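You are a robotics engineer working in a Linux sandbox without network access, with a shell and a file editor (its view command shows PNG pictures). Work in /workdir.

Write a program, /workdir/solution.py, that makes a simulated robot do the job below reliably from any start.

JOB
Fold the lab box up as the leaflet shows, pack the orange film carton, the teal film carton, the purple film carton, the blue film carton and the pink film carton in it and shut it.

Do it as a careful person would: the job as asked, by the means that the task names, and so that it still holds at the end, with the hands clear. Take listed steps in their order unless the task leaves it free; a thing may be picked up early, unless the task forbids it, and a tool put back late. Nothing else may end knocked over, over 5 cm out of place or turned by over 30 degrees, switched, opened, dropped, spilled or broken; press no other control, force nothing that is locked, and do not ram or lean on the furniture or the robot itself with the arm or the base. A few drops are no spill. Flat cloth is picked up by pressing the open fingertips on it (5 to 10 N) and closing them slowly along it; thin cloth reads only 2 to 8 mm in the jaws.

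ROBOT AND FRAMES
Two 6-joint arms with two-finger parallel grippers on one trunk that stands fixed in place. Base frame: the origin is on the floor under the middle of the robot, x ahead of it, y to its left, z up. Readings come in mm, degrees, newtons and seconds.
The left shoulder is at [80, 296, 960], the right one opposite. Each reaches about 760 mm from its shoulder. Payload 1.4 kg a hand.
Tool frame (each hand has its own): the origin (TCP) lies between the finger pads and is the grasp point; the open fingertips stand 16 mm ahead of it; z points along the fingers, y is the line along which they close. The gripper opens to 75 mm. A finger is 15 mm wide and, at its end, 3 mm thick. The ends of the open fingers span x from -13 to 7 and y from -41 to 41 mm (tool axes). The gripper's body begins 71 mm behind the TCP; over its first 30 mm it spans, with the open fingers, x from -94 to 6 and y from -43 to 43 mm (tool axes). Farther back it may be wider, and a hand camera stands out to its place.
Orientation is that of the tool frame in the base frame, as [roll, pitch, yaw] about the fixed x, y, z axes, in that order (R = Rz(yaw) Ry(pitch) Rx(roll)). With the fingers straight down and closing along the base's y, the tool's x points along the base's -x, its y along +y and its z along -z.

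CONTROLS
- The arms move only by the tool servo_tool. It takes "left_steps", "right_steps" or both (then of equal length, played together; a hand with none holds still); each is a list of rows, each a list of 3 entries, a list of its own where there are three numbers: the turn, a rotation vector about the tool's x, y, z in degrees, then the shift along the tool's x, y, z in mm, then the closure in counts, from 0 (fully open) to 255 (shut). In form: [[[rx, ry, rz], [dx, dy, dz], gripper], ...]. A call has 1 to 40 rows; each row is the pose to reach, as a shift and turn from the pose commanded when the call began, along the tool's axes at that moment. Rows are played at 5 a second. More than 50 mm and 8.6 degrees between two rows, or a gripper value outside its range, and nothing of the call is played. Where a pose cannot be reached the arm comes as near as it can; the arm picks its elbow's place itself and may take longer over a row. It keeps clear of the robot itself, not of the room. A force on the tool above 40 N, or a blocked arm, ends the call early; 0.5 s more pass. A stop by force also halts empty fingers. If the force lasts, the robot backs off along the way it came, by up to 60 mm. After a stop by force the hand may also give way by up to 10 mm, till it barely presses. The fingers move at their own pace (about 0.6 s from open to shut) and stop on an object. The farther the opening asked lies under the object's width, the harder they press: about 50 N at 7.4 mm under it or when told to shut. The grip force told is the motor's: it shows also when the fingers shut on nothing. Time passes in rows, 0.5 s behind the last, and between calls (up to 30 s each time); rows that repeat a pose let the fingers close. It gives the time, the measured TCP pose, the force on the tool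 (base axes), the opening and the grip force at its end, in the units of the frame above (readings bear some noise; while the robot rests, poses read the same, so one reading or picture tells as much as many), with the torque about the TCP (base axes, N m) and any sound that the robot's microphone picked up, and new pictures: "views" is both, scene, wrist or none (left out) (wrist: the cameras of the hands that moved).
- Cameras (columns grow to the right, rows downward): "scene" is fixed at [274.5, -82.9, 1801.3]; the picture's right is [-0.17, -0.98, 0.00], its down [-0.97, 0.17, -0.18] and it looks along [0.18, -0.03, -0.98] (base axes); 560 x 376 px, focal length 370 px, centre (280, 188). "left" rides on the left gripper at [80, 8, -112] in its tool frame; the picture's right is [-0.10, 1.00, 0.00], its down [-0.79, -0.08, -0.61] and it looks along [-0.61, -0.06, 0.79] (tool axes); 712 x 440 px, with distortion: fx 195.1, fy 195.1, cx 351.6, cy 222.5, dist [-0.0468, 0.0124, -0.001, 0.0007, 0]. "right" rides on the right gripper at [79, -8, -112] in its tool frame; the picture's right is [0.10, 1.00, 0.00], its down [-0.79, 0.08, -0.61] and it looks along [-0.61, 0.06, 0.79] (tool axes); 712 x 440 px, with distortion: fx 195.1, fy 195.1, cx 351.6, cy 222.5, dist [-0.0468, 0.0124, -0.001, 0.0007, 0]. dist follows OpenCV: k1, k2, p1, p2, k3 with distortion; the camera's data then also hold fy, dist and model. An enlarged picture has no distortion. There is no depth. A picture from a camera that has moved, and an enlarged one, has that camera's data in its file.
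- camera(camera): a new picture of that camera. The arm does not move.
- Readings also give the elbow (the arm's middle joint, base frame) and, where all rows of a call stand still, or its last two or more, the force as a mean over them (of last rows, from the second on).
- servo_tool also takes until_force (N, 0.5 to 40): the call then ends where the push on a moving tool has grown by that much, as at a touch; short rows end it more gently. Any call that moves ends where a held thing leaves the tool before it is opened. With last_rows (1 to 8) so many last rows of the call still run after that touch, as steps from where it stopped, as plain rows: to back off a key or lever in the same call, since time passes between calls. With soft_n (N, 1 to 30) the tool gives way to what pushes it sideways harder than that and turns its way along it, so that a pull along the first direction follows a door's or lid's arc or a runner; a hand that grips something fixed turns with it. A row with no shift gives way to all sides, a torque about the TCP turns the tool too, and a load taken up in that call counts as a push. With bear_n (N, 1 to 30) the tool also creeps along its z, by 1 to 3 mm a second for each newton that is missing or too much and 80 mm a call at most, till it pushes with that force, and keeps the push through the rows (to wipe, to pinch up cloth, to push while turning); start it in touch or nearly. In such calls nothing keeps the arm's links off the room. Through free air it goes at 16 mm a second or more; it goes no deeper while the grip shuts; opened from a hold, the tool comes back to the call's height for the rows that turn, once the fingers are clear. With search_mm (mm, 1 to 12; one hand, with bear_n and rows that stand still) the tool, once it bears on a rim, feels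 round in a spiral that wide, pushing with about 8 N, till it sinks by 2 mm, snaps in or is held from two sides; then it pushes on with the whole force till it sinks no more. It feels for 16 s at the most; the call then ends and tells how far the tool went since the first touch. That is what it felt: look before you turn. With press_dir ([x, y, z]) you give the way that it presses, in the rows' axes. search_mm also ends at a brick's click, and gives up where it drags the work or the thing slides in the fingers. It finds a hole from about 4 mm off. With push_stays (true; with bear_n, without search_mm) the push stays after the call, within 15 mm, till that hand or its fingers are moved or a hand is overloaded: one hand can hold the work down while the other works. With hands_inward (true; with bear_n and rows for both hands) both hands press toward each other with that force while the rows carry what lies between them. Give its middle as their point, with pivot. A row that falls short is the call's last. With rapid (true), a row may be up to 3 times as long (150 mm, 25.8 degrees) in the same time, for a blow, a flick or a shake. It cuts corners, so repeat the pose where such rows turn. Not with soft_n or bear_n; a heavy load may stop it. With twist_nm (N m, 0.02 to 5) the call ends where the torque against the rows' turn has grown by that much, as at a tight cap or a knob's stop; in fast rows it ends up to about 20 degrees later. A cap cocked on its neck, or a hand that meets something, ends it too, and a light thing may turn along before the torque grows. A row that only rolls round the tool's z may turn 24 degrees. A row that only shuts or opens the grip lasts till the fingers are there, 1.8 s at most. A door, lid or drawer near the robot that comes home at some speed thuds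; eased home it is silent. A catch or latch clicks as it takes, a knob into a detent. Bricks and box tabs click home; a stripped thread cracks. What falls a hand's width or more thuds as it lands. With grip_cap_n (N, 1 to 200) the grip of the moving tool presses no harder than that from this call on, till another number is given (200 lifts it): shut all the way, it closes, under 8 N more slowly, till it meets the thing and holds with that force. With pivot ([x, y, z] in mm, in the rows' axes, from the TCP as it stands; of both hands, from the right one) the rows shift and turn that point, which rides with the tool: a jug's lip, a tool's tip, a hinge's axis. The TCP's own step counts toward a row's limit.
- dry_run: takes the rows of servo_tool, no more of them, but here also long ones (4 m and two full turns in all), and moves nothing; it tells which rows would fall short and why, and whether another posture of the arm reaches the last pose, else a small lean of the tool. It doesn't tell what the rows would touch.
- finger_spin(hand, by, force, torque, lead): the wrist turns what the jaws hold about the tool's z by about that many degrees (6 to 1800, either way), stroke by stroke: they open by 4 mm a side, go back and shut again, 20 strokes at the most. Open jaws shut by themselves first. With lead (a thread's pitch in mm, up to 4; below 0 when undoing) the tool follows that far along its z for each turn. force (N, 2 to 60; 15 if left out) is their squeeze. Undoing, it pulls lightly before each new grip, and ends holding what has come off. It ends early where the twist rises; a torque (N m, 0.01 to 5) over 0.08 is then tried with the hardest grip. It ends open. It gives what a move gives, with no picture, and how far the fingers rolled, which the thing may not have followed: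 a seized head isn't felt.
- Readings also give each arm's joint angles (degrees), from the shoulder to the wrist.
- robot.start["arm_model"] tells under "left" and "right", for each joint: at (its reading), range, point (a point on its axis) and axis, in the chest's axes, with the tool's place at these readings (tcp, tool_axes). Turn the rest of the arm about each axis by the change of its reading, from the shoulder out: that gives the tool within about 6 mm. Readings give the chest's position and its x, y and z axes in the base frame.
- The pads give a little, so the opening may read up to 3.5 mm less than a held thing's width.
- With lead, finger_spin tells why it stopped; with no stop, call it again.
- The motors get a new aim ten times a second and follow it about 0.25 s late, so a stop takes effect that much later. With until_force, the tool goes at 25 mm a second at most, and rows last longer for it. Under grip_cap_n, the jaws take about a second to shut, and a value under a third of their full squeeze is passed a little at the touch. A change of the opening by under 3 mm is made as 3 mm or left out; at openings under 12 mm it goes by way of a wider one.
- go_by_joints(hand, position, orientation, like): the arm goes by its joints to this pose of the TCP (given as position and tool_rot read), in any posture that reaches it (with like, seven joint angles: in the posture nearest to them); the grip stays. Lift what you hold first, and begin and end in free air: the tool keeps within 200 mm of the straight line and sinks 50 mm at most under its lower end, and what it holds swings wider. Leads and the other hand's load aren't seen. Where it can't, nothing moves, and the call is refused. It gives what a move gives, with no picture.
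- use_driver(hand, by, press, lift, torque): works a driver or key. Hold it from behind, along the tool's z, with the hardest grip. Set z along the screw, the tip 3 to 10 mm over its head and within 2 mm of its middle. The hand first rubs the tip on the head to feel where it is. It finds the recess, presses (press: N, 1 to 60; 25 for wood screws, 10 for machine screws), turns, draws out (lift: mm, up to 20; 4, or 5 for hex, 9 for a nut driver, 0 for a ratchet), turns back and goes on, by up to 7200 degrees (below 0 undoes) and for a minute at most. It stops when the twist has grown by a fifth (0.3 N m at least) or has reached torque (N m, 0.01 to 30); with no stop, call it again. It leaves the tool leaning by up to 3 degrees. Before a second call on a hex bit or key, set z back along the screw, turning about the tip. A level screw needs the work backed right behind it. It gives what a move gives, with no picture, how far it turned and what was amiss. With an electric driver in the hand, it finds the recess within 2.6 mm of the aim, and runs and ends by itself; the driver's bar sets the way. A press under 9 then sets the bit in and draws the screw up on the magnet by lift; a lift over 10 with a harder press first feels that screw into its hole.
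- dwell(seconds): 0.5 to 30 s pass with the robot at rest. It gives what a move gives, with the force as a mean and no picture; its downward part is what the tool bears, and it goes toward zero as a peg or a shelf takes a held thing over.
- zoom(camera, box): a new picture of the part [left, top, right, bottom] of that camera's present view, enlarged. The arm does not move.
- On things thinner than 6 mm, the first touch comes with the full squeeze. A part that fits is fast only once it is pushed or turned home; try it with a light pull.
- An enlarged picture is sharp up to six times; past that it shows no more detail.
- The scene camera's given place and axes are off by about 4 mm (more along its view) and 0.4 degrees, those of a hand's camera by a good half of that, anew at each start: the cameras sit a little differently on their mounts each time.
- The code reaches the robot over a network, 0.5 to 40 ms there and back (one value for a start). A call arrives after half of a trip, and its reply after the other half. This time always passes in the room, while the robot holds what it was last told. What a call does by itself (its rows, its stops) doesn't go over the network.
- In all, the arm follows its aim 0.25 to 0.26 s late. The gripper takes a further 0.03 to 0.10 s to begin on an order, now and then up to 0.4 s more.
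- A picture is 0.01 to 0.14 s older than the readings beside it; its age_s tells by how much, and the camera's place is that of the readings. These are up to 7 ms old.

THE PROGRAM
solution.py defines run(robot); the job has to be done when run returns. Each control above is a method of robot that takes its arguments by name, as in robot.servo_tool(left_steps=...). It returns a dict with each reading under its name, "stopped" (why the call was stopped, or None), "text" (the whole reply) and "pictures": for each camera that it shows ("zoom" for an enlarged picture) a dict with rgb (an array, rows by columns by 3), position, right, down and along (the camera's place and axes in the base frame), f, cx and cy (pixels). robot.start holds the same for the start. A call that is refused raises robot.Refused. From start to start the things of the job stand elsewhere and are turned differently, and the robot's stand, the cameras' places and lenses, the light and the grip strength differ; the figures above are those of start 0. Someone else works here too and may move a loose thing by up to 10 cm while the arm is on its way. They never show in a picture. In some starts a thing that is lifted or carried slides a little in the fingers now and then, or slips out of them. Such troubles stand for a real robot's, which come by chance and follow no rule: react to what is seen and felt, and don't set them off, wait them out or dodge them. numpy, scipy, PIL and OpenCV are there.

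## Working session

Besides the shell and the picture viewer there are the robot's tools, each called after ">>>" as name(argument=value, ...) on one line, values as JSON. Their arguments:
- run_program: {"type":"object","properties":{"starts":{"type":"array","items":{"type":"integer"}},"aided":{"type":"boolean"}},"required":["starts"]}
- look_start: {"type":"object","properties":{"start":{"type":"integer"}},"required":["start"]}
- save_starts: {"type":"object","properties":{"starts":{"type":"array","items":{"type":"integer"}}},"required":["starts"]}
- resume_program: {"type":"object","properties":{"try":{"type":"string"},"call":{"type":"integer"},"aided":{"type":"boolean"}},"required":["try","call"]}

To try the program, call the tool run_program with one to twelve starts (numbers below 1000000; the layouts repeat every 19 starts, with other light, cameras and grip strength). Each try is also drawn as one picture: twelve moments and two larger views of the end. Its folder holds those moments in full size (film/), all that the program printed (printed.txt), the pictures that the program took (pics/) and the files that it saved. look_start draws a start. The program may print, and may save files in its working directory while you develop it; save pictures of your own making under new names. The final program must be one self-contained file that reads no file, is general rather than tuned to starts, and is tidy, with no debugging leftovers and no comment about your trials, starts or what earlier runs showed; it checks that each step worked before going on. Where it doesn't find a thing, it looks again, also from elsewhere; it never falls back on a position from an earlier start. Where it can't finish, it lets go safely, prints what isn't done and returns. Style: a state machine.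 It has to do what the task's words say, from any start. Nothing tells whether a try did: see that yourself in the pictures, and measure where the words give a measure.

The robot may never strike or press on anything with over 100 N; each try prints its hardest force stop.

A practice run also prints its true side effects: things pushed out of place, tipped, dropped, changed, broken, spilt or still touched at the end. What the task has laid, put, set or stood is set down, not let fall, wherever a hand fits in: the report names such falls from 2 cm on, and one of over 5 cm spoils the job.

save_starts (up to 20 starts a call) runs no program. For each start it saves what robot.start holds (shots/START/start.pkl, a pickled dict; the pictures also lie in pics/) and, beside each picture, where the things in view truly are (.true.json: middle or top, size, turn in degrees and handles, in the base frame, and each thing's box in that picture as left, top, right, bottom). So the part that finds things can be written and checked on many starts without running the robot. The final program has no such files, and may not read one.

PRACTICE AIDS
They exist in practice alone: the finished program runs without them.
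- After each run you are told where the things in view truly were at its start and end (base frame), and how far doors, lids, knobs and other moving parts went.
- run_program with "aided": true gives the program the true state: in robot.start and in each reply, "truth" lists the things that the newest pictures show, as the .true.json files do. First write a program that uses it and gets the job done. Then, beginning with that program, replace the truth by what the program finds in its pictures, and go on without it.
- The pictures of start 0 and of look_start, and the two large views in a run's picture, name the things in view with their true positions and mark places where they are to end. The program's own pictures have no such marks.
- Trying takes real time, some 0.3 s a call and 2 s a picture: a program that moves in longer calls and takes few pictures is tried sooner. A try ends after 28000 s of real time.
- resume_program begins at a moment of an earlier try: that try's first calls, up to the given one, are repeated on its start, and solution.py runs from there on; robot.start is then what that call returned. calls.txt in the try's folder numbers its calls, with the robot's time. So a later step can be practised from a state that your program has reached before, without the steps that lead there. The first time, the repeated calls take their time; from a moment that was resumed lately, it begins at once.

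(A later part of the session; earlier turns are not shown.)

```bash
cd /workdir && ls && wc -l src/* && cat mk lg
```

```text
__pycache__
lg
mk
pics
runs
shots
solution.py
src
start0
tools
view
    127 src/a_geom.py
    126 src/b_model.py
     41 src/c_picture.py
     34 src/d_tips.py
    109 src/dev0.py
     48 src/dev1.py
      6 src/e1.py
     22 src/e2.py
     13 src/e3.py
     26 src/e4.py
     18 src/e5.py
      4 src/e6.py
     12 src/e7.py
     19 src/e8.py
    149 src/e_fit.py
    188 src/f_motion.py
    177 src/g_sight.py
     64 src/h_cartons.py
    335 src/k_fold.py
    229 src/m_pack.py
      0 src/old
     16 src/s1.py
      0 src/v1
      0 src/v2
    268 src/x1.py
      9 src/x2.py
      9 src/x3.py
    236 src/z_job.py
   2285 totalwc: src/old: Is a directory
wc: src/v1: Is a directory
wc: src/v2: Is a directory
```

```bash
cd /workdir && cat src/a_geom.py src/b_model.py src/f_motion.py
```

```text
from contextlib import suppress
from itertools import islice, product

import numpy as np
import cv2
from scipy.ndimage import binary_opening
from scipy.optimize import least_squares
from scipy.spatial import ConvexHull
from scipy.spatial.transform import Rotation

TABLE = 740.0
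HANDS = ("left", "right")
SIDE = {"left": 1, "right": -1}


# ---------------------------------------------------------------- poses and arm kinematics

def rot(axis, degrees):
    c, s = np.cos(np.radians(degrees)), np.sin(np.radians(degrees))
    return np.array({"x": [[1, 0, 0], [0, c, -s], [0, s, c]],
                     "y": [[c, 0, s], [0, 1, 0], [-s, 0, c]],
                     "z": [[c, -s, 0], [s, c, 0], [0, 0, 1]]}[axis], float)


def pose(rotation=np.eye(3), position=(0, 0, 0)):
    T = np.eye(4)
    T[:3, :3], T[:3, 3] = rotation, position
    return T


def shift(x, y, z):
    return pose(position=(x, y, z))


def inverse(T):
    return pose(T[:3, :3].T, -T[:3, :3].T @ T[:3, 3])


def apply(T, points):
    return np.asarray(points, float) @ T[:3, :3].T + T[:3, 3]


def turn_of(rotation):
    """Rotation vector in degrees."""
    return Rotation.from_matrix(rotation).as_rotvec(degrees=True)


def turned(vector):
    return cv2.Rodrigues(np.radians(np.asarray(vector, float)))[0]


def blend(A, B, s):
    rotation = A[:3, :3] @ turned(s * turn_of(A[:3, :3].T @ B[:3, :3]))
    return pose(rotation, (1 - s) * A[:3, 3] + s * B[:3, 3])


def unit(v):
    v = np.asarray(v, float)
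    return v / np.linalg.norm(v, axis=-1, keepdims=True)


def wrap(degrees, period=360):
    return (degrees + period / 2) % period - period / 2


def yaw_of(T):
    return np.degrees(np.arctan2(T[1, 0], T[0, 0]))


DOWN = np.diag([-1.0, 1.0, -1.0])
SHOULDER, UPPER_ARM, FOREARM, ELBOW_SET, WRIST, HAND, FINGER_SET = 20, 264, 245, 60, 74.2, 166.1, 44
JOINT_RANGE = np.array([[-148, 173], [-88, 118], [2, 175], [-88, 88], [2, 178], [-118, 118]], float)


def other_hand(hand):
    return "right" if hand == "left" else "left"


def arm_base(hand):
    return np.array([60.0, 300.0 * SIDE[hand], 960.0])


def chain(hand, q):
    """The tool's pose, and a point and the axis of each joint."""
    s = SIDE[hand]
    links = [("z", -s, q[0], (SHOULDER, 0, 0)), ("y", 1, q[1], (0, 0, UPPER_ARM)),
             ("y", 1, q[2], (-ELBOW_SET, 0, FOREARM)), ("y", 1, q[3], (0, 0, WRIST)),
             ("x", -s, q[4] - 90, (0, 0, 0)), ("z", -s, q[5], (FINGER_SET, 0, HAND))]
    R, p, points, axes = np.eye(3), arm_base(hand), [], []
    for axis, sign, angle, link in links:
        points.append(p)
        axes.append(sign * R[:, "xyz".index(axis)])
        R = R @ rot(axis, sign * angle)
        p = p + R @ link
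    return pose(R, p), np.array(points), np.array(axes)


def forward(hand, q):
    return chain(hand, q)[0]


def droop(hand, q):
    """Degrees by which each joint gives under the arm's weight, unseen by its motor."""
    T, points, axes = chain(hand, q)
    return -np.cross(axes, (T[:3, 3] + points[4]) / 2 - points)[:, 2] / 300 * (0, 0.7, 0.5, 1.3, 1.0, 0)


def joints_for(hand, T):
    """Joint angles for a tool pose, and the margin in degrees to the nearest limit."""
    s = SIDE[hand]
    wrist = apply(T, (-FINGER_SET, 0, -HAND)) - arm_base(hand)
    heading = np.degrees(np.arctan2(wrist[1], wrist[0]))
    M = rot("z", -heading) @ T[:3, :3]
    pitch = np.arctan2(M[0, 2], M[2, 2])
    lean = np.degrees(-np.arcsin(np.clip(M[1, 2], -1, 1)))
    roll = np.degrees(np.arctan2(M[1, 0], M[1, 1]))
    out = np.hypot(wrist[0], wrist[1]) - SHOULDER - WRIST * np.sin(pitch)
    up = wrist[2] - WRIST * np.cos(pitch)
    fore = np.hypot(FOREARM, ELBOW_SET)
    cosine = (out ** 2 + up ** 2 - UPPER_ARM ** 2 - fore ** 2) / (2 * UPPER_ARM * fore)
    bend = np.arccos(np.clip(cosine, -1, 1))
    q2 = np.arctan2(out, up) - np.arctan2(fore * np.sin(bend), UPPER_ARM + fore * np.cos(bend))
    q3 = bend + np.arctan2(ELBOW_SET, FOREARM)
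    q = np.array([-s * heading, np.degrees(q2), np.degrees(q3), wrap(np.degrees(pitch - q2 - q3)),
                  90 - s * lean, -s * roll])
    stretch = np.degrees(bend) - 12 - 200 * max(cosine - 1, 0)
    return q, min((q - JOINT_RANGE[:, 0]).min(), (JOINT_RANGE[:, 1] - q).min(), stretch)


# ---------------------------------------------------------------- the box
# Box frame: origin on the table under the middle of the floor panel, y towards the front wall,
# z up. "far" is the +x side, "near" the -x side. Outlines are those of the flat blank.

CARD = 3.0
HALF_X, HALF_Y, WALL = 81.5, 76.5, 48.0
EAR_Y = 73.2


def mirrored(points):
    return [(-x, y) for x, y in points[::-1]]


def symmetric(points):
    return points + mirrored(points)


def build_panels():
    """name: (parent, point on the crease, crease direction, outline)"""
    inner = [(78, 131.6), (75.3, 176.8), (62.7, 176.8), (59.6, 179.8), (29.4, 179.8), (26.7, 176.8)]
    panels = {
        "floor": (None, (0, 0), (1, 0), symmetric([(81.5, -76.5), (81.5, 76.5)])),
        "front": ("floor", (0, 76.5), (1, 0), symmetric([(82.7, 76.5), (82.7, 124.6)])),
        "rim": ("front", (0, 124.6), (1, 0), symmetric([(78.3, 124.6), (78, 131.6)])),
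        "inner": ("rim", (0, 131.6), (1, 0), symmetric(inner)),
        "back": ("floor", (0, -76.5), (-1, 0), symmetric([(81.3, -124.3), (81.3, -76.5)])),
        "lid": ("back", (0, -124.3), (-1, 0), symmetric([(77.3, -267.6), (77.3, -124.3)])),
        "flap": ("lid", (0, -267.6), (-1, 0), symmetric([(59.8, -306.7), (71.6, -267.6)])),
    }
    side = [(81.5, -73.2), (129.2, -73.2), (129.2, 73.2), (81.5, 73.2)]
    front_ear = [(85, 73.2), (127.1, 73.2), (127.1, 113), (117, 132.5), (85, 132.5)]
    back_ear = [(85, -128.1), (117, -128.1), (127.1, -108.6), (127.1, -73.2), (85, -73.2)]
    wing = [(77.3, -260.3), (116.4, -244.5), (116.4, -174.8), (108.7, -159), (101, -147),
            (91.2, -136.7), (85, -132.5), (77.3, -131)]
    for name, s in (("far", 1), ("near", -1)):
        for part, parent, point, axis, outline in (
                ("side", "floor", (s * 81.5, 0), (0, -s), side),
                ("front ear", name + " side", (0, 73.2), (1, 0), front_ear),
                ("back ear", name + " side", (0, -73.2), (-1, 0), back_ear),
                ("wing", "lid", (s * 77.3, 0), (0, -s), wing)):
            panels[f"{name} {part}"] = (parent, point, axis, outline if s > 0 else mirrored(outline))
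    return panels


PANELS = build_panels()
SLOTS = [[(x, 67.5), (x, 72.2), (x + 36.5, 72.2), (x + 36.5, 67.5)] for x in (-63, 26.5)]


def panel_poses(angles):
    """For each panel, the map from the flat blank to the box folded by these crease angles."""
    poses = {None: np.eye(4)}
    for name, (parent, point, axis, _) in PANELS.items():
        R, p = turned(np.array([*axis, 0]) * angles.get(name, 0.0)), np.array([*point, CARD / 2])
        poses[name] = poses[parent] @ pose(R, p - R @ p)
    return poses


def outline_edges():
    """Samples along the edges of all panels: point, direction, panel, and the crease it lies on (-1 if cut)."""
    rows = []

    def add(a, b, z, panel, crease):
        a, b = np.array([*a, z], float), np.array([*b, z], float)
        count = int(np.linalg.norm(b - a) / 5 - 0.3)
        rows.extend((a + (b - a) * (k + 1) / (count + 1), unit(b - a), panel, crease) for k in range(count))

    for panel, (name, (_, _, _, outline)) in enumerate(PANELS.items()):
        for i, (a, b) in enumerate(zip(outline, outline[1:] + outline[:1])):
            creases = [k for k, (other, (parent, point, axis, _)) in enumerate(PANELS.items())
                       if parent and name in (other, parent)
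                       and np.allclose(np.subtract([a, b], point) @ (axis[1], axis[0]), 0)]
            for z in (0, CARD):
                add(a, b, z, panel, creases[0] if creases else -1)
    for slot in SLOTS:
        for i in (1, 3):
            add(slot[i], slot[(i + 1) % 4], CARD, 0, -1)
    return tuple(np.array(column) for column in zip(*rows))


def solid(points, grow=0.0):
    """The planes that bound the convex hull of points, repeated to a fixed number."""
    planes = np.unique(ConvexHull(points).equations.round(4), axis=0) - (0, 0, 0, grow)
    return np.resize(planes, (12, 4))


def first_hit(solids, eye, points):
    """How far along each ray from the eye it meets a solid: 1 is at the point, infinity nowhere."""
    planes = np.float32(solids).transpose(1, 0, 2)
    away = (planes[..., :3] @ np.float32(eye) + planes[..., 3])[..., None]
    rate = planes[..., :3] @ np.float32(points - eye).T + np.float32(1e-9)
    at = -away / rate
    enter, leave = np.where(rate < 0, at, 0).max(0), np.where(rate > 0, at, np.inf).min(0)
    return np.where((enter < leave) & (enter > 0), enter, np.inf).min(0)


PANEL_NAMES = list(PANELS)
EDGE_POINT, EDGE_DIRECTION, EDGE_PANEL, EDGE_CREASE = outline_edges()
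PANEL_SOLIDS = np.array([solid([(x, y, z) for x, y in p[3] for z in (0, CARD)], -0.25) for p in PANELS.values()])


def carried_by(name):
    """The panels that turn with a crease."""
    return [name] + [n for child, p in PANELS.items() if p[0] == name for n in carried_by(child)]


CARRIES = np.array([[panel in carried_by(crease) for panel in PANELS] for crease in PANELS])


# ---------------------------------------------------------------- the hand's shape

FINGER = [(x, y, z) for xs, thick, z in (((7, -8), 3.5, 16), ((9, -45), 19, -21), ((10, -94), 32, -66))
          for x in xs for y in (0, thick)]
FINGER_SOLID = solid(FINGER, 2)
PALM_SOLID = solid([(x, y, z) for x in (-94, 14) for y in (-56, 56) for z in (-58, -200)])
CAMERA_SOLID = solid([(x, y, z) for x in (0, 112) for y in (-24, 24) for z in (-100, -145)])


def any_inside(solids, points, margin=0.0):
    return ((solids[..., :3] @ points.T + solids[..., 3:]).max(1) < margin).any()


def hand_solids(T, opening, with_camera):
    fingers = [FINGER_SOLID @ np.diag([1, s, 1, 1]) @ shift(0, -s * opening / 2, 0) for s in (1, -1)]
    return np.array(fingers + [PALM_SOLID] + [CAMERA_SOLID] * with_camera) @ inverse(T)


# ---------------------------------------------------------------- moving the soft arms

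STIFFNESS = np.array([80, 80, 80, 10, 10, 10.0])          # N m per radian
STICTION = np.array([0.42, 1.05, 0.78, 0.6, 0.62, 0.6])   # degrees by which a joint trails its command
SAG = np.array([0, 0.17, 0.11, 0.03, 0, 0])
TIP = (0, 0, 16)
WIDEST = 75


class Trouble(Exception):
    """A step did not go as it should."""


def tilt(hand, lean=0.0, yaw=0.0, pitch=0.0):
    """A turn from straight down, mirrored for the right hand. A lean points the fingers towards
    the other hand's side, a pitch points them ahead."""
    return rot("y", -pitch) @ rot("x", -lean * SIDE[hand]) @ rot("z", yaw * SIDE[hand])


class Aim:
    """Where a hand is to be: its point `at` on `place` of a frame, turned from straight down by `turn`,
    with the fingers at `opening` and that point pushing with `force`."""

    def __init__(self, frame, place, turn, opening, at=TIP, force=(0, 0, 0)):
        rotation = frame[:3, :3] @ turn @ DOWN
        self.at, self.opening = np.array(at, float), opening
        self.pose = pose(rotation, apply(frame, place) - rotation @ self.at)
        self.force = frame[:3, :3] @ np.array(force, float)

    @staticmethod
    def of(T, opening, at=TIP, force=(0, 0, 0)):
        return Aim(np.eye(4), apply(T, at), T[:3, :3] @ DOWN, opening, at, force)

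    def rows_from(self, start, pace):
        way = np.linalg.norm(apply(self.pose, self.at) - apply(start.pose, self.at))
        turn = np.linalg.norm(turn_of(start.pose[:3, :3].T @ self.pose[:3, :3]))
        push = np.abs(self.force - start.force) / (1.5, 1.5, 6)
        return int(np.ceil(max(1, way / pace, turn / min(pace / 2, 8), *push) - 0.01))

    def part_from(self, start, s):
        pivot = shift(*self.at)
        T = blend(start.pose @ pivot, self.pose @ pivot, s) @ inverse(pivot)
        return Aim.of(T, self.opening, (1 - s) * start.at + s * self.at, (1 - s) * start.force + s * self.force)


def raised(hand, T, height):
    """A pose lifted till the fingertips are that high over the table, and drawn in till the arm reaches it."""
    T = shift(0, 0, max(TABLE + height - apply(T, TIP)[2], 0)) @ T
    inward = unit((arm_base(hand) - T[:3, 3]) * (1, 1, 0))
    poses = (shift(*(inward * way)) @ T for way in range(0, 200, 4))
    return next((U for U in poses if joints_for(hand, U)[1] > 2), T)


class Arm:
    def __init__(self, hand, reply):
        self.hand = hand
        self.error = np.zeros(6)     # true joint angles less the read ones
        self.heading = np.zeros(6)   # the way each joint last went
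        self.read(reply)
        self.forget_command()
        self.mount = inverse(self.reading) @ Picture(reply["pictures"][hand]).place

    def read(self, reply):
        def get(name):
            return reply[f"{self.hand}_{name}"]
        self.reading = pose(Rotation.from_euler("xyz", get("tool_rot"), degrees=True).as_matrix(), get("position"))
        self.joints = np.delete(get("joint angles"), 2)
        self.joints = self.joints + droop(self.hand, self.joints)
        self.opening, self.grip, self.force = get("opening"), get("grip_force"), np.array(get("contact_force"))

    @property
    def pose(self):
        return forward(self.hand, self.joints + self.error)

    def forget_command(self):
        self.command, self.aim = self.reading, Aim.of(self.pose, self.opening)

    def commands(self, aims):
        """The poses to command so that friction, sag and load leave the hand at these aims."""
        last = self.joints
        for aim in aims:
            q = joints_for(self.hand, aim.pose)[0] - self.error
            self.heading = np.clip(self.heading + (q - last) / 0.03, -1, 1)
            T, points, axes = chain(self.hand, q)
            torque = np.cross(axes, apply(T, aim.at) - points) @ aim.force / 1000
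            lead = STICTION * self.heading - SAG - droop(self.hand, q) + np.degrees(torque / STIFFNESS)
            last = q
            yield forward(self.hand, np.clip(q + lead, JOINT_RANGE[:, 0] + 1.5, JOINT_RANGE[:, 1] - 1.5))


class Rig:
    """The robot's controls, in terms of aims."""

    def __init__(self, robot):
        self.robot, self.clicks = robot, 0
        self.arms = {hand: Arm(hand, robot.start) for hand in HANDS}

    def call(self, control, **arguments):
        try:
            reply = getattr(self.robot, control)(**arguments)
        except self.robot.Refused as refusal:
            raise Trouble(f"{control} was refused: {refusal}")
        if "left_position" in reply:
            self.clicks += sum(line.count("click") for line in reply["text"].splitlines() if line.startswith("heard"))
            for arm in self.arms.values():
                arm.read(reply)
        return reply

    def jump(self, hand, T):
        """Go through free air by the joints. This also sets the commanded pose, which drifts, anew."""
        angles = Rotation.from_matrix(T[:3, :3]).as_euler("xyz", degrees=True)
        reply = self.call("go_by_joints", hand=hand, position=T[:3, 3].tolist(), orientation=angles.tolist())
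        self.arms[hand].forget_command()
        if reply["stopped"]:
            raise Trouble(reply["stopped"])
        self.arms[hand].command = T

    def travel(self, hand, aim, height=90):
        """Rise to a height over the table, swing across and come down on an aim in free air."""
        arm = self.arms[hand]
        start, end = (raised(hand, a.pose, height) for a in (arm.aim, aim))
        first, last = (joints_for(hand, T)[0] for T in (start, end))
        swing = [forward(hand, q) for q in np.linspace(first, last, int(np.linalg.norm(last - first) / 6) + 2)]
        if arm.aim.force.any():
            self.move(hand, Aim.of(arm.aim.pose, arm.aim.opening))
        self.move(hand, Aim.of(start, arm.aim.opening), *[Aim.of(T, aim.opening) for T in swing[1:]], aim, pace=30)
        self.jump(hand, arm.command)
        arm.aim = aim

    def rest(self, hand, height=90):
        aim = Aim(np.eye(4), (320, 300 * SIDE[hand], TABLE + 190), np.eye(3), 40)
        if not np.allclose(aim.pose, self.arms[hand].aim.pose, atol=0.5):
            self.travel(hand, aim, height)

    def set_jaws(self, hand, opening, rows=4, **options):
        aim = self.arms[hand].aim
        self.move(hand, *[Aim.of(aim.pose, opening, aim.at, aim.force)] * rows, **options)

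    def move(self, hand, *aims, pace=25, **options):
        self.move_together({hand: aims}, pace, **options)

    def move_together(self, paths, pace=25, **options):
        """Lead hands through equally many aims, by at most `pace` mm a row."""
        dense, last = {hand: [] for hand in paths}, {hand: self.arms[hand].aim for hand in paths}
        for aims in zip(*paths.values()):
            count = max(aim.rows_from(last[hand], pace) for hand, aim in zip(paths, aims))
            for hand, aim in zip(paths, aims):
                dense[hand] += [aim.part_from(last[hand], (k + 1) / count) for k in range(count)]
                last[hand] = aim
        poses = {hand: [self.arms[hand].command, *self.arms[hand].commands(dense[hand])] for hand in paths}
        rows = []
        for k, aims in enumerate(zip(*dense.values())):
            steps = [inverse(p[k]) @ p[k + 1] for p in poses.values()]
            count = 1 + int(max(max(np.linalg.norm(D[:3, 3]) / 48, np.linalg.norm(turn_of(D[:3, :3])) / 8.4)
                                for D in steps))
            rows += [{hand: (blend(poses[hand][k], poses[hand][k + 1], (i + 1) / count), aim)
                      for hand, aim in zip(paths, aims)} for i in range(count)]
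        for first in range(0, len(rows), 40):
            self.play(rows[first:first + 40], options)

    def play(self, rows, options):
        steps = {}
        for hand in rows[0]:
            origin = inverse(self.arms[hand].command)
            steps[hand + "_steps"] = [
                [turn_of((origin @ T)[:3, :3]).tolist(), (origin @ T)[:3, 3].tolist(),
                 int(np.clip(round(255 * (1 - aim.opening / WIDEST)), 0, 255))]
                for T, aim in (row[hand] for row in rows)]
        reply = self.call("servo_tool", **steps, **options)
        for hand, (T, aim) in rows[-1].items():
            self.arms[hand].command, self.arms[hand].aim = T, aim
        if reply["stopped"]:
            for arm in self.arms.values():
                arm.forget_command()
            raise Trouble(reply["stopped"])
        for hand, (T, aim) in rows[-1].items():
            if f"{hand} hand out of reach" in reply["text"]:
                self.arms[hand].forget_command()
                if np.linalg.norm((self.arms[hand].pose - aim.pose)[:3, 3]) > 20:
                    raise Trouble("a pose was out of reach")

    def wait(self, seconds):
        self.call("dwell", seconds=seconds)

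    def picture(self, camera):
        return Picture(self.call("camera", camera=camera)["pictures"][camera])
```

```bash
cd /workdir && cat src/c_picture.py src/d_tips.py src/e_fit.py src/g_sight.py
```

```text
# ---------------------------------------------------------------- pictures

class Picture:
    """A picture with its lens. `place` is the camera's pose as the robot reports it."""

    def __init__(self, data):
        self.rgb = np.asarray(data["rgb"], np.float32)
        self.height, self.width = self.rgb.shape[:2]
        self.focal = np.array([data["f"], data.get("fy") or data["f"]], float)
        self.centre = np.array([data["cx"], data["cy"]], float) - 0.5
        self.lens = np.zeros(5) if data.get("dist") is None else np.array(data["dist"], float)
        axes = np.column_stack([data["right"], data["down"], data["along"]])
        self.place = pose(Rotation.from_matrix(axes).as_matrix(), data["position"])

    def project(self, points):
        """Pixels of points given in the camera's frame."""
        depth = np.maximum(points[..., 2], 1.0)
        x, y = points[..., 0] / depth, points[..., 1] / depth
        k1, k2, p1, p2, k3 = self.lens
        r = np.minimum(x * x + y * y, 9)
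        gain = 1 + r * (k1 + r * (k2 + r * k3))
        bent = np.stack([x * gain + 2 * p1 * x * y + p2 * (r + 2 * x * x),
                         y * gain + p1 * (r + 2 * y * y) + 2 * p2 * x * y], -1)
        return np.clip(bent * self.focal + self.centre, -9999, 9999)

    def rays(self, pixels):
        matrix = np.array([[self.focal[0], 0, self.centre[0]], [0, self.focal[1], self.centre[1]], [0, 0, 1]])
        flat = cv2.undistortPoints(np.asarray(pixels, float).reshape(-1, 1, 2), matrix, self.lens)[:, 0]
        return unit(np.column_stack([flat, np.ones(len(flat))]))

    def holds(self, pixels, border=3):
        return ((pixels > border) & (pixels < np.array([self.width, self.height]) - 1 - border)).all(-1)


def sample(image, pixels):
    flat = np.asarray(pixels, np.float32).reshape(-1, 2)
    padded = np.resize(flat, (-(-len(flat) // 256), 256, 2))
    values = cv2.remap(image, padded, None, cv2.INTER_LINEAR, borderMode=cv2.BORDER_REPLICATE)
    return values.reshape(-1, *image.shape[2:])[:len(flat)].reshape(*np.shape(pixels)[:-1], *image.shape[2:])


FINGERTIP = np.array([7.0, 0.0, 13.6])   # the corner of the shut fingers that the hand camera sees
TIP_THICKNESS = 3.1


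def mount_from_fingertips(picture, mount, opening):
    """Correct a hand camera's place on its tool from an enlarged view of the fingertips over card."""
    eye = mount[:3, 3]
    look = unit((FINGERTIP - eye) * (1, 0, 1))
    up = np.array([look[2], 0, -look[0]])
    step = 0.1
    heights, tips = np.arange(14, -16, -step), []
    warmth = cv2.GaussianBlur(picture.rgb[..., 0] - 0.7 * picture.rgb[..., 2], (0, 0), 1)
    for s in (-1, 1):
        across = s * (opening / 2 + np.arange(-12, 16, step))
        grid = FINGERTIP + heights[:, None, None] * up + across[None, :, None] * np.array([0, 1, 0])
        patch = sample(warmth, picture.project(apply(inverse(mount), grid)))
        dark = np.percentile(patch, 2)
        card = cv2.morphologyEx(patch, cv2.MORPH_CLOSE, np.ones((1, 71)))
        finger = (patch < (dark + card) / 2) & (card > dark + 8) | (patch < dark + 6)
        count, labels, stats, _ = cv2.connectedComponentsWithStats(
            cv2.morphologyEx(finger.astype(np.uint8), cv2.MORPH_OPEN, np.ones((5, 5))))
        if count < 2:
            return None
        best = 1 + stats[1:, cv2.CC_STAT_AREA].argmax()
        top = stats[best, cv2.CC_STAT_TOP]
        rows = [np.flatnonzero(row == best) for row in labels[top + 8:top + 20]]
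        if top == 0 or len(rows) < 12 or not all(10 < len(row) < 70 for row in rows):
            return None
        outer = np.mean([across[row[-1]] for row in rows])
        tips.append(FINGERTIP + heights[top] * up + (0, outer, 0))
    scale = (opening + 2 * TIP_THICKNESS) / (tips[1][1] - tips[0][1])
    return shift(*(FINGERTIP - eye - scale * (np.mean(tips, 0) - eye))) @ mount


# ---------------------------------------------------------------- fitting the box to a picture
# One vector holds all that is estimated. For each arm: the lasting error of its joint readings and
# the part of it that goes with the posture. For the box: x, y and yaw on the table, and every crease's angle.

OFFSET = {"left": slice(0, 6), "right": slice(12, 18)}
PLAY = {"left": slice(6, 12), "right": slice(18, 24)}
PLACE = slice(24, 27)
ANGLES = slice(27, 27 + len(PANELS))
ANGLE = {name: ANGLES.start + i for i, name in enumerate(PANELS)}


def on_table(x, y, yaw=0.0):
    return pose(rot("z", yaw), (x, y, TABLE))


def panel_places(state):
    poses = panel_poses(dict(zip(PANELS, state[ANGLES])))
    return on_table(*state[PLACE]) @ np.array([poses[name] for name in PANELS])


def panel_corners(state):
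    return [apply(T, [(x, y, 0) for x, y in panel[3]]) for T, panel in zip(panel_places(state), PANELS.values())]


def edge_points(state):
    T = panel_places(state)[EDGE_PANEL]
    return np.einsum("nij,nj->ni", T[:, :3, :3], EDGE_POINT) + T[:, :3, 3]


class BoxView:
    """A hand camera's picture, compared with the edges that a state would show in it."""

    def __init__(self, picture, hand, arms):
        self.picture, self.hand, self.mount = picture, hand, arms[hand].mount
        self.postures = {name: (arm.joints, arm.opening) for name, arm in arms.items()}
        rgb = cv2.GaussianBlur(picture.rgb, (0, 0), 0.5)
        light = rgb.sum(-1) + 20
        self.features = np.dstack([(rgb[..., 0] - rgb[..., 2]) / light, np.log(light)])

    def tool(self, state, hand):
        return chain(hand, self.postures[hand][0] + state[OFFSET[hand]] + state[PLAY[hand]])

    def camera(self, state):
        return self.tool(state, self.hand)[0] @ self.mount

    def hands(self, state):
        return np.vstack([hand_solids(self.tool(state, hand)[0], self.postures[hand][1], hand != self.hand)
                          for hand in HANDS])

    def locate(self, state, chosen):
        """Points, pixels, pixel steps along a millimetre, and unit normals of the chosen edge samples."""
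        T, into = panel_places(state)[EDGE_PANEL[chosen]], inverse(self.camera(state))
        points = np.einsum("nij,nj->ni", T[:, :3, :3], EDGE_POINT[chosen]) + T[:, :3, 3]
        onward = points + np.einsum("nij,nj->ni", T[:, :3, :3], EDGE_DIRECTION[chosen])
        pixels = self.picture.project(apply(into, points))
        along = self.picture.project(apply(into, onward)) - pixels
        return points, pixels, along, unit(along[:, ::-1] * (1, -1) + 1e-9)

    def visible(self, state, panels=None):
        """The edge samples in sight, and for each the side on which the box ends there (0 within it)."""
        folded = (EDGE_CREASE < 0) | (state[ANGLES][EDGE_CREASE] > 20)
        chosen = np.flatnonzero(folded if panels is None else folded & panels[EDGE_PANEL])
        points, pixels, along, normals = self.locate(state, chosen)
        camera = self.camera(state)
        eye, box = camera[:3, 3], PANEL_SOLIDS @ np.linalg.inv(panel_places(state))
        keep = np.flatnonzero(self.picture.holds(pixels) & (np.linalg.norm(along, axis=1) > 0.2))
        keep = keep[first_hit(np.vstack([box, self.hands(state)]), eye, points[keep]) > 1]
        points = points[keep]
        aside = normals[keep] @ camera[:3, :2].T * ((points - eye) @ camera[:3, 2:3]) * 0.5 / self.picture.focal[0]
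        ahead, behind = (np.isinf(first_hit(box, eye, points + k * aside)) & np.isinf(first_hit(box, eye, points + 6 * k * aside))
                         for k in (1, -1))
        return chosen[keep], ahead.astype(int) - behind

    def strength(self, state, edges, offsets, span=0.75):
        """From 0 to 1, how much the picture looks like each edge at these offsets across it."""
        chosen, outward = edges
        _, pixels, along, normals = self.locate(state, chosen)
        across = pixels[:, None] + np.r_[offsets - span, offsets + span][:, None] * normals[:, None]
        values = sum(sample(self.features, across + k * along[:, None]) for k in (-2.7, -0.9, 0.9, 2.7)) / 4
        change = values[:, :len(offsets)] - values[:, len(offsets):]
        colour, light = np.maximum(change[..., 0] * outward[:, None], 0) / 0.03, np.abs(change[..., 1]) / 0.09
        contrast = np.where(outward[:, None] != 0, colour, light) ** 2
        return contrast / (1 + contrast)

    def score(self, state, panels=None):
        edges = self.visible(state, panels)
        if len(edges[0]) == 0:
            return 0.0
        return (self.strength(state, edges, np.array([-0.4, 0.4])).mean(1) - 0.25) @ (1 + np.abs(edges[1]))

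    def agreement(self, state):
        """The share of the box's outline that the picture bears out, and the number of samples on it."""
        chosen, outward = self.visible(state)
        outline = chosen[outward != 0], outward[outward != 0]
        if len(outline[0]) == 0:
            return 0.0, 0
        return (self.strength(state, outline, np.zeros(1), span=1.6) > 0.5).mean(), len(outline[0])

    def slopes(self, state, chosen):
        """How far each sample moves across its edge, in pixels, for each unit of the state."""
        points, pixels, _, normals = self.locate(state, chosen)
        into, panels = inverse(self.camera(state)), panel_places(state)
        per_mm = np.column_stack([((self.picture.project(apply(into, points + step)) - pixels) * normals).sum(1)
                                  for step in 0.1 * np.eye(3)]) * 10

        def per_degree(centres, axes):
            return np.radians(np.cross(points, per_mm) @ axes.T - per_mm @ np.cross(axes, centres).T)

        centres = np.array([apply(T, (*p[1], CARD / 2)) for T, p in zip(panels, PANELS.values())])
        axes = np.array([T[:3, :2] @ p[2] for T, p in zip(panels, PANELS.values())])
        slopes = np.zeros((len(chosen), len(state)))
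        slopes[:, OFFSET[self.hand]] = slopes[:, PLAY[self.hand]] = -per_degree(*self.tool(state, self.hand)[1:])
        slopes[:, PLACE] = np.column_stack([per_mm[:, :2], per_degree(centres[:1], np.eye(3)[2:])])
        slopes[:, ANGLES] = per_degree(centres, axes) * CARRIES[:, EDGE_PANEL[chosen]].T
        return slopes

    def refine(self, state, prior, weight, reaches, panels=None):
        """Draw the state onto the picture's edges, sought within ever shorter reaches (pixels).
        `weight` is the inverse covariance of the `prior`; the result's is returned with it."""
        information = weight
        for reach in reaches:
            chosen, outward = self.visible(state, panels)
            if reach > 3:
                chosen, outward = chosen[outward != 0], outward[outward != 0]
            offsets = np.linspace(-1.5 * reach, 1.5 * reach, int(3 * reach) + 9)
            for _ in range(2 if len(chosen) else 0):
                strength = self.strength(state, (chosen, outward), offsets)
                left, middle, right = strength[:, :-2], strength[:, 1:-1], strength[:, 2:]
                peaks = middle * (middle >= np.maximum(left, right)) * np.exp(-0.5 * (offsets[1:-1] / reach) ** 2)
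                best = np.arange(len(chosen)), peaks.argmax(1)
                lopsided = (left - right)[best] / (2 * (left - 2 * middle + right)[best] - 1e-6)
                miss = offsets[1:-1][best[1]] + np.clip(lopsided, -0.5, 0.5) * (offsets[1] - offsets[0])
                trust = np.clip(peaks[best] - 0.2, 0, None) * np.where(outward != 0, 1.0, 0.5)
                slopes, step = self.slopes(state, chosen), np.zeros(len(state))
                for tolerance in (reach, reach / 2, reach / 4 + 0.2, reach / 8 + 0.4):
                    weighted = slopes.T * trust / (1 + ((miss - slopes @ step) / tolerance) ** 2) ** 2
                    information = weight + weighted @ slopes
                    step = np.linalg.solve(information, weighted @ miss + weight @ (prior - state))
                state = state + step
        return state, information

    def sweep(self, state, name, low, high):
        """The state with one crease at the angle that fits the picture best."""
        panels = CARRIES[PANEL_NAMES.index(name)]
        trials = np.repeat([state], int((high - low) / (1 if name in ("back", "lid") else 2)) + 1, axis=0)
        trials[:, ANGLE[name]] = np.linspace(low, high, len(trials))
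        return max(trials, key=lambda trial: self.score(trial, panels))


# ---------------------------------------------------------------- top views of the table

CELL = 4.0
GRID = np.dstack(np.broadcast_arrays(*np.meshgrid(np.arange(100, 760, CELL), np.arange(-520, 560, CELL)), TABLE))


def top_view(view, state):
    """For each cell of the table's grid: its pixel in a view, and whether the view shows it."""
    camera = view.camera(state)
    pixels = view.picture.project(apply(inverse(camera), GRID))
    shown = view.picture.holds(pixels) & (unit(GRID - camera[:3, 3])[..., 2] < -0.3)
    shown[shown] = first_hit(view.hands(state), camera[:3, 3], GRID[shown]) > 1
    return pixels, shown


def footprint(shapes, corner=GRID[0, 0], size=GRID.shape[:2]):
    """The cells under the convex hulls of sets of points."""
    cells = np.zeros(size, np.uint8)
    for points in shapes:
        cv2.fillConvexPoly(cells, cv2.convexHull(np.int32(np.round((np.array(points)[:, :2] - corner[:2]) / CELL))), 1)
    return cells > 0


def widened(cells, distance):
    return cv2.distanceTransform(np.uint8(~cells), cv2.DIST_L2, 5) * CELL <= distance


def seek_box(view, state, yaws):
    """x, y and yaw at which the box best covers the warm colours of a top view."""
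    pixels, shown = top_view(view, state)
    warmth, eye = sample(view.features[..., 0].copy(), pixels), view.camera(state)[:3, 3]
    card = np.float32(shown * (np.clip((warmth - np.percentile(warmth[shown], 25)) / 0.12, 0, 1) - 0.5))
    found, trial = [], state.copy()
    for yaw in yaws:
        trial[PLACE][2] = yaw
        shadows = [eye + (corners - eye) * (TABLE - eye[2]) / np.minimum(corners[:, 2:] - eye[2], -20)
                   for corners in panel_corners(trial)]
        shape = footprint(shadows, state[PLACE] - 100 * CELL, (201, 201))
        pattern = np.float32(shape - 2.0 * (widened(shape, 24) & ~widened(shape, 5)))
        match = cv2.filter2D(card, -1, pattern, borderType=cv2.BORDER_CONSTANT)
        found.append((match.max(), *GRID.reshape(-1, 3)[match.argmax(), :2], yaw))
    return max(found)[1:]


class TableMap:
    """Where the table's top is free, and points on what else stands there, such as the boards at its back."""

    BOARD_SLOPE = np.tan(np.radians(62))

    def __init__(self, views, blank, cartons):
        """`blank` and `cartons` list the corners of what is known to lie on the table."""
        contrast, count = np.zeros((2, *GRID.shape[:2]))
        solids = np.array([solid(corners, 9) for corners in cartons])
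        for view, state in views:
            pixels, shown = top_view(view, state)
            shown[shown] = first_hit(solids, view.camera(state)[:3, 3], GRID[shown]) > 1
            shown = ~widened(~shown | footprint(blank), 12)
            light = np.log(sample(cv2.GaussianBlur(view.picture.rgb, (0, 0), 0.8), pixels) + 8)
            contrast += shown * cv2.morphologyEx(light, cv2.MORPH_GRADIENT, np.ones((3, 3))).max(-1)
            count += shown
        self.seen, self.edges = count > 0, contrast > 0.11 * count
        x, y = GRID[..., 0], GRID[..., 1]
        rightmost = np.vstack(cartons)[:, 1].min()
        off_right, off_near = self.past_line(-y, x - 500, 250, -rightmost - 15), self.past_line(-x, y, 300, -300)
        off = (y < rightmost if off_right is None else off_right > 0) | (x < 250 if off_near is None else off_near > 0)
        heights = np.zeros_like(x)
        for middle in range(-300, 450, 60):
            past = self.past_line(x, y - middle, 120, 530)
            if past is not None:
                board = (past > 0) & (np.abs(y - middle) < 120)
                foot = binary_opening((self.edges & (np.abs(past - CELL) < 2 * CELL)).any(1), np.ones(9))[:, None]
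                off, heights = off | board, np.maximum(heights, board * foot * (past - CELL) * self.BOARD_SLOPE)
        clutter = (contrast > 0.4 * count + 0.2) & ~widened(off, 20) & ~widened(footprint(blank + cartons), 35)
        self.free = ~widened(off, 6) & ~widened(clutter, 14) & (x > 245)
        heights = np.maximum(heights, 70 * ~widened(~clutter, 12))
        self.obstacles = np.dstack([x, y, TABLE + heights])[::2, ::2][((heights > 0) & (heights < 330))[::2, ::2]]

    def past_line(self, outward, along, span, start):
        """How far each cell lies past the first straight edge that runs across `outward`; None without one."""
        lines = []
        for slope in np.linspace(-0.12, 0.12, 17):
            past = outward + slope * along - start
            cells = self.seen & (np.abs(along) < span) & (past > 0)
            steps = np.int32(past[cells] / CELL)
            shares = np.bincount(steps, self.edges[cells]) / np.maximum(np.bincount(steps), span / CELL)
            lines += [(step - 10 * shares[step], slope, step) for step in np.flatnonzero(shares > 0.75)]
        if not lines:
            return None
        _, slope, step = min(lines)
        return outward + slope * along - start - step * CELL


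# ---------------------------------------------------------------- keeping track of the box

PLAY_SPREAD = np.array([0.15, 0.15, 0.2, 0.4, 0.4, 0.4])


class Sight:
    """What is known of the box and of the arms' errors: a Kalman filter on the hand cameras' pictures."""

    def __init__(self, rig):
        self.rig = rig
        self.state = np.zeros(ANGLES.stop)
        self.covariance = np.diag(np.r_[np.tile(np.r_[[3] * 6, PLAY_SPREAD], 2), 99, 99, 30, [0.05] * len(PANELS)] ** 2)
        self.postures = {hand: arm.joints for hand, arm in rig.arms.items()}

    @property
    def box(self):
        return on_table(*self.state[PLACE])

    @property
    def angles(self):
        return dict(zip(PANELS, self.state[ANGLES]))

    def doubt(self, part, spread):
        index = np.arange(ANGLES.stop)[part]
        self.covariance[index, index] += np.square(spread)

    def expect(self, angles, spread=3.0):
        for name, angle in angles.items():
            self.state[ANGLE[name]] = angle
            self.covariance[ANGLE[name]] = self.covariance[:, ANGLE[name]] = 0
            self.doubt(ANGLE[name], spread)

    def view(self, hand):
        """Take a picture. What was learnt about the play in another posture fades."""
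        view = BoxView(self.rig.picture(hand), hand, self.rig.arms)
        joints, play = self.rig.arms[hand].joints, PLAY[hand]
        kept = 0.85 * np.exp(-np.linalg.norm(joints - self.postures[hand]) / 60)
        self.postures[hand] = joints
        self.state[play] *= kept
        self.covariance[play] *= kept
        self.covariance[:, play] *= kept
        self.doubt(play, PLAY_SPREAD * np.sqrt(1 - kept ** 2))
        return view

    def fit(self, view, prior, moved, loose):
        """First the panels whose angles are known, then each loose one, then all together."""
        covariance = self.covariance.copy()
        covariance[PLACE, PLACE] += np.diag([moved, moved, moved / 3]) ** 2
        weight, firm = np.linalg.inv(covariance), ~CARRIES[[PANEL_NAMES.index(name) for name in loose]].any(0)
        unsure = max(moved, 10 * covariance[OFFSET[view.hand], OFFSET[view.hand]].max() ** 0.5) > 9
        state = view.refine(prior, prior, weight, (30, 18) * bool(unsure) + (9, 4.5, 2.5), firm)[0]
        for name, (low, high) in loose.items():
            state = view.sweep(state, name, low, high)
        state, information = view.refine(state, prior, weight, (2.5, 1.5))
        return (*view.agreement(state), state, information)

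    def look(self, hand, loose=None, moved=3.0, turned_by=30):
        """Fit the box to a new picture. `loose` gives the range of each crease that was worked on, `moved` how far
        the box may have gone. If it is not about there, it is sought all over the table.
        Returns the view, or None if it does not show the box."""
        view, loose = self.view(hand), loose or {}
        for name, (low, high) in loose.items():
            self.expect({name: (low + high) / 2}, (high - low) / 2)
        fits = [self.fit(view, self.state, moved, loose)]
        if fits[0][0] < 0.7:
            elsewhere = self.state.copy()
            elsewhere[PLACE] = seek_box(view, elsewhere, elsewhere[PLACE][2] + np.arange(-turned_by, turned_by + 1, 5))
            fits.append(self.fit(view, elsewhere, 60, loose))
        share, count, state, information = max(fits, key=lambda fit: fit[0])
        self.last = view, state
        if share < 0.55 or count < 20:
            return None
        self.state, self.covariance = state, np.linalg.inv(information)
        self.rig.arms[hand].error = state[OFFSET[hand]] + 0.6 * state[PLAY[hand]]
        return view

    def redone(self, view, state):
        """An earlier fit of the box at rest, with the arm's errors changed so that the box lies where it is now known to."""
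        camera = self.box @ inverse(on_table(*state[PLACE])) @ view.camera(state)
        state = self.state.copy()
        state[PLAY[view.hand]] = (joints_for(view.hand, camera @ inverse(view.mount))[0]
                                  - view.postures[view.hand][0] - state[OFFSET[view.hand]])
        return state
```

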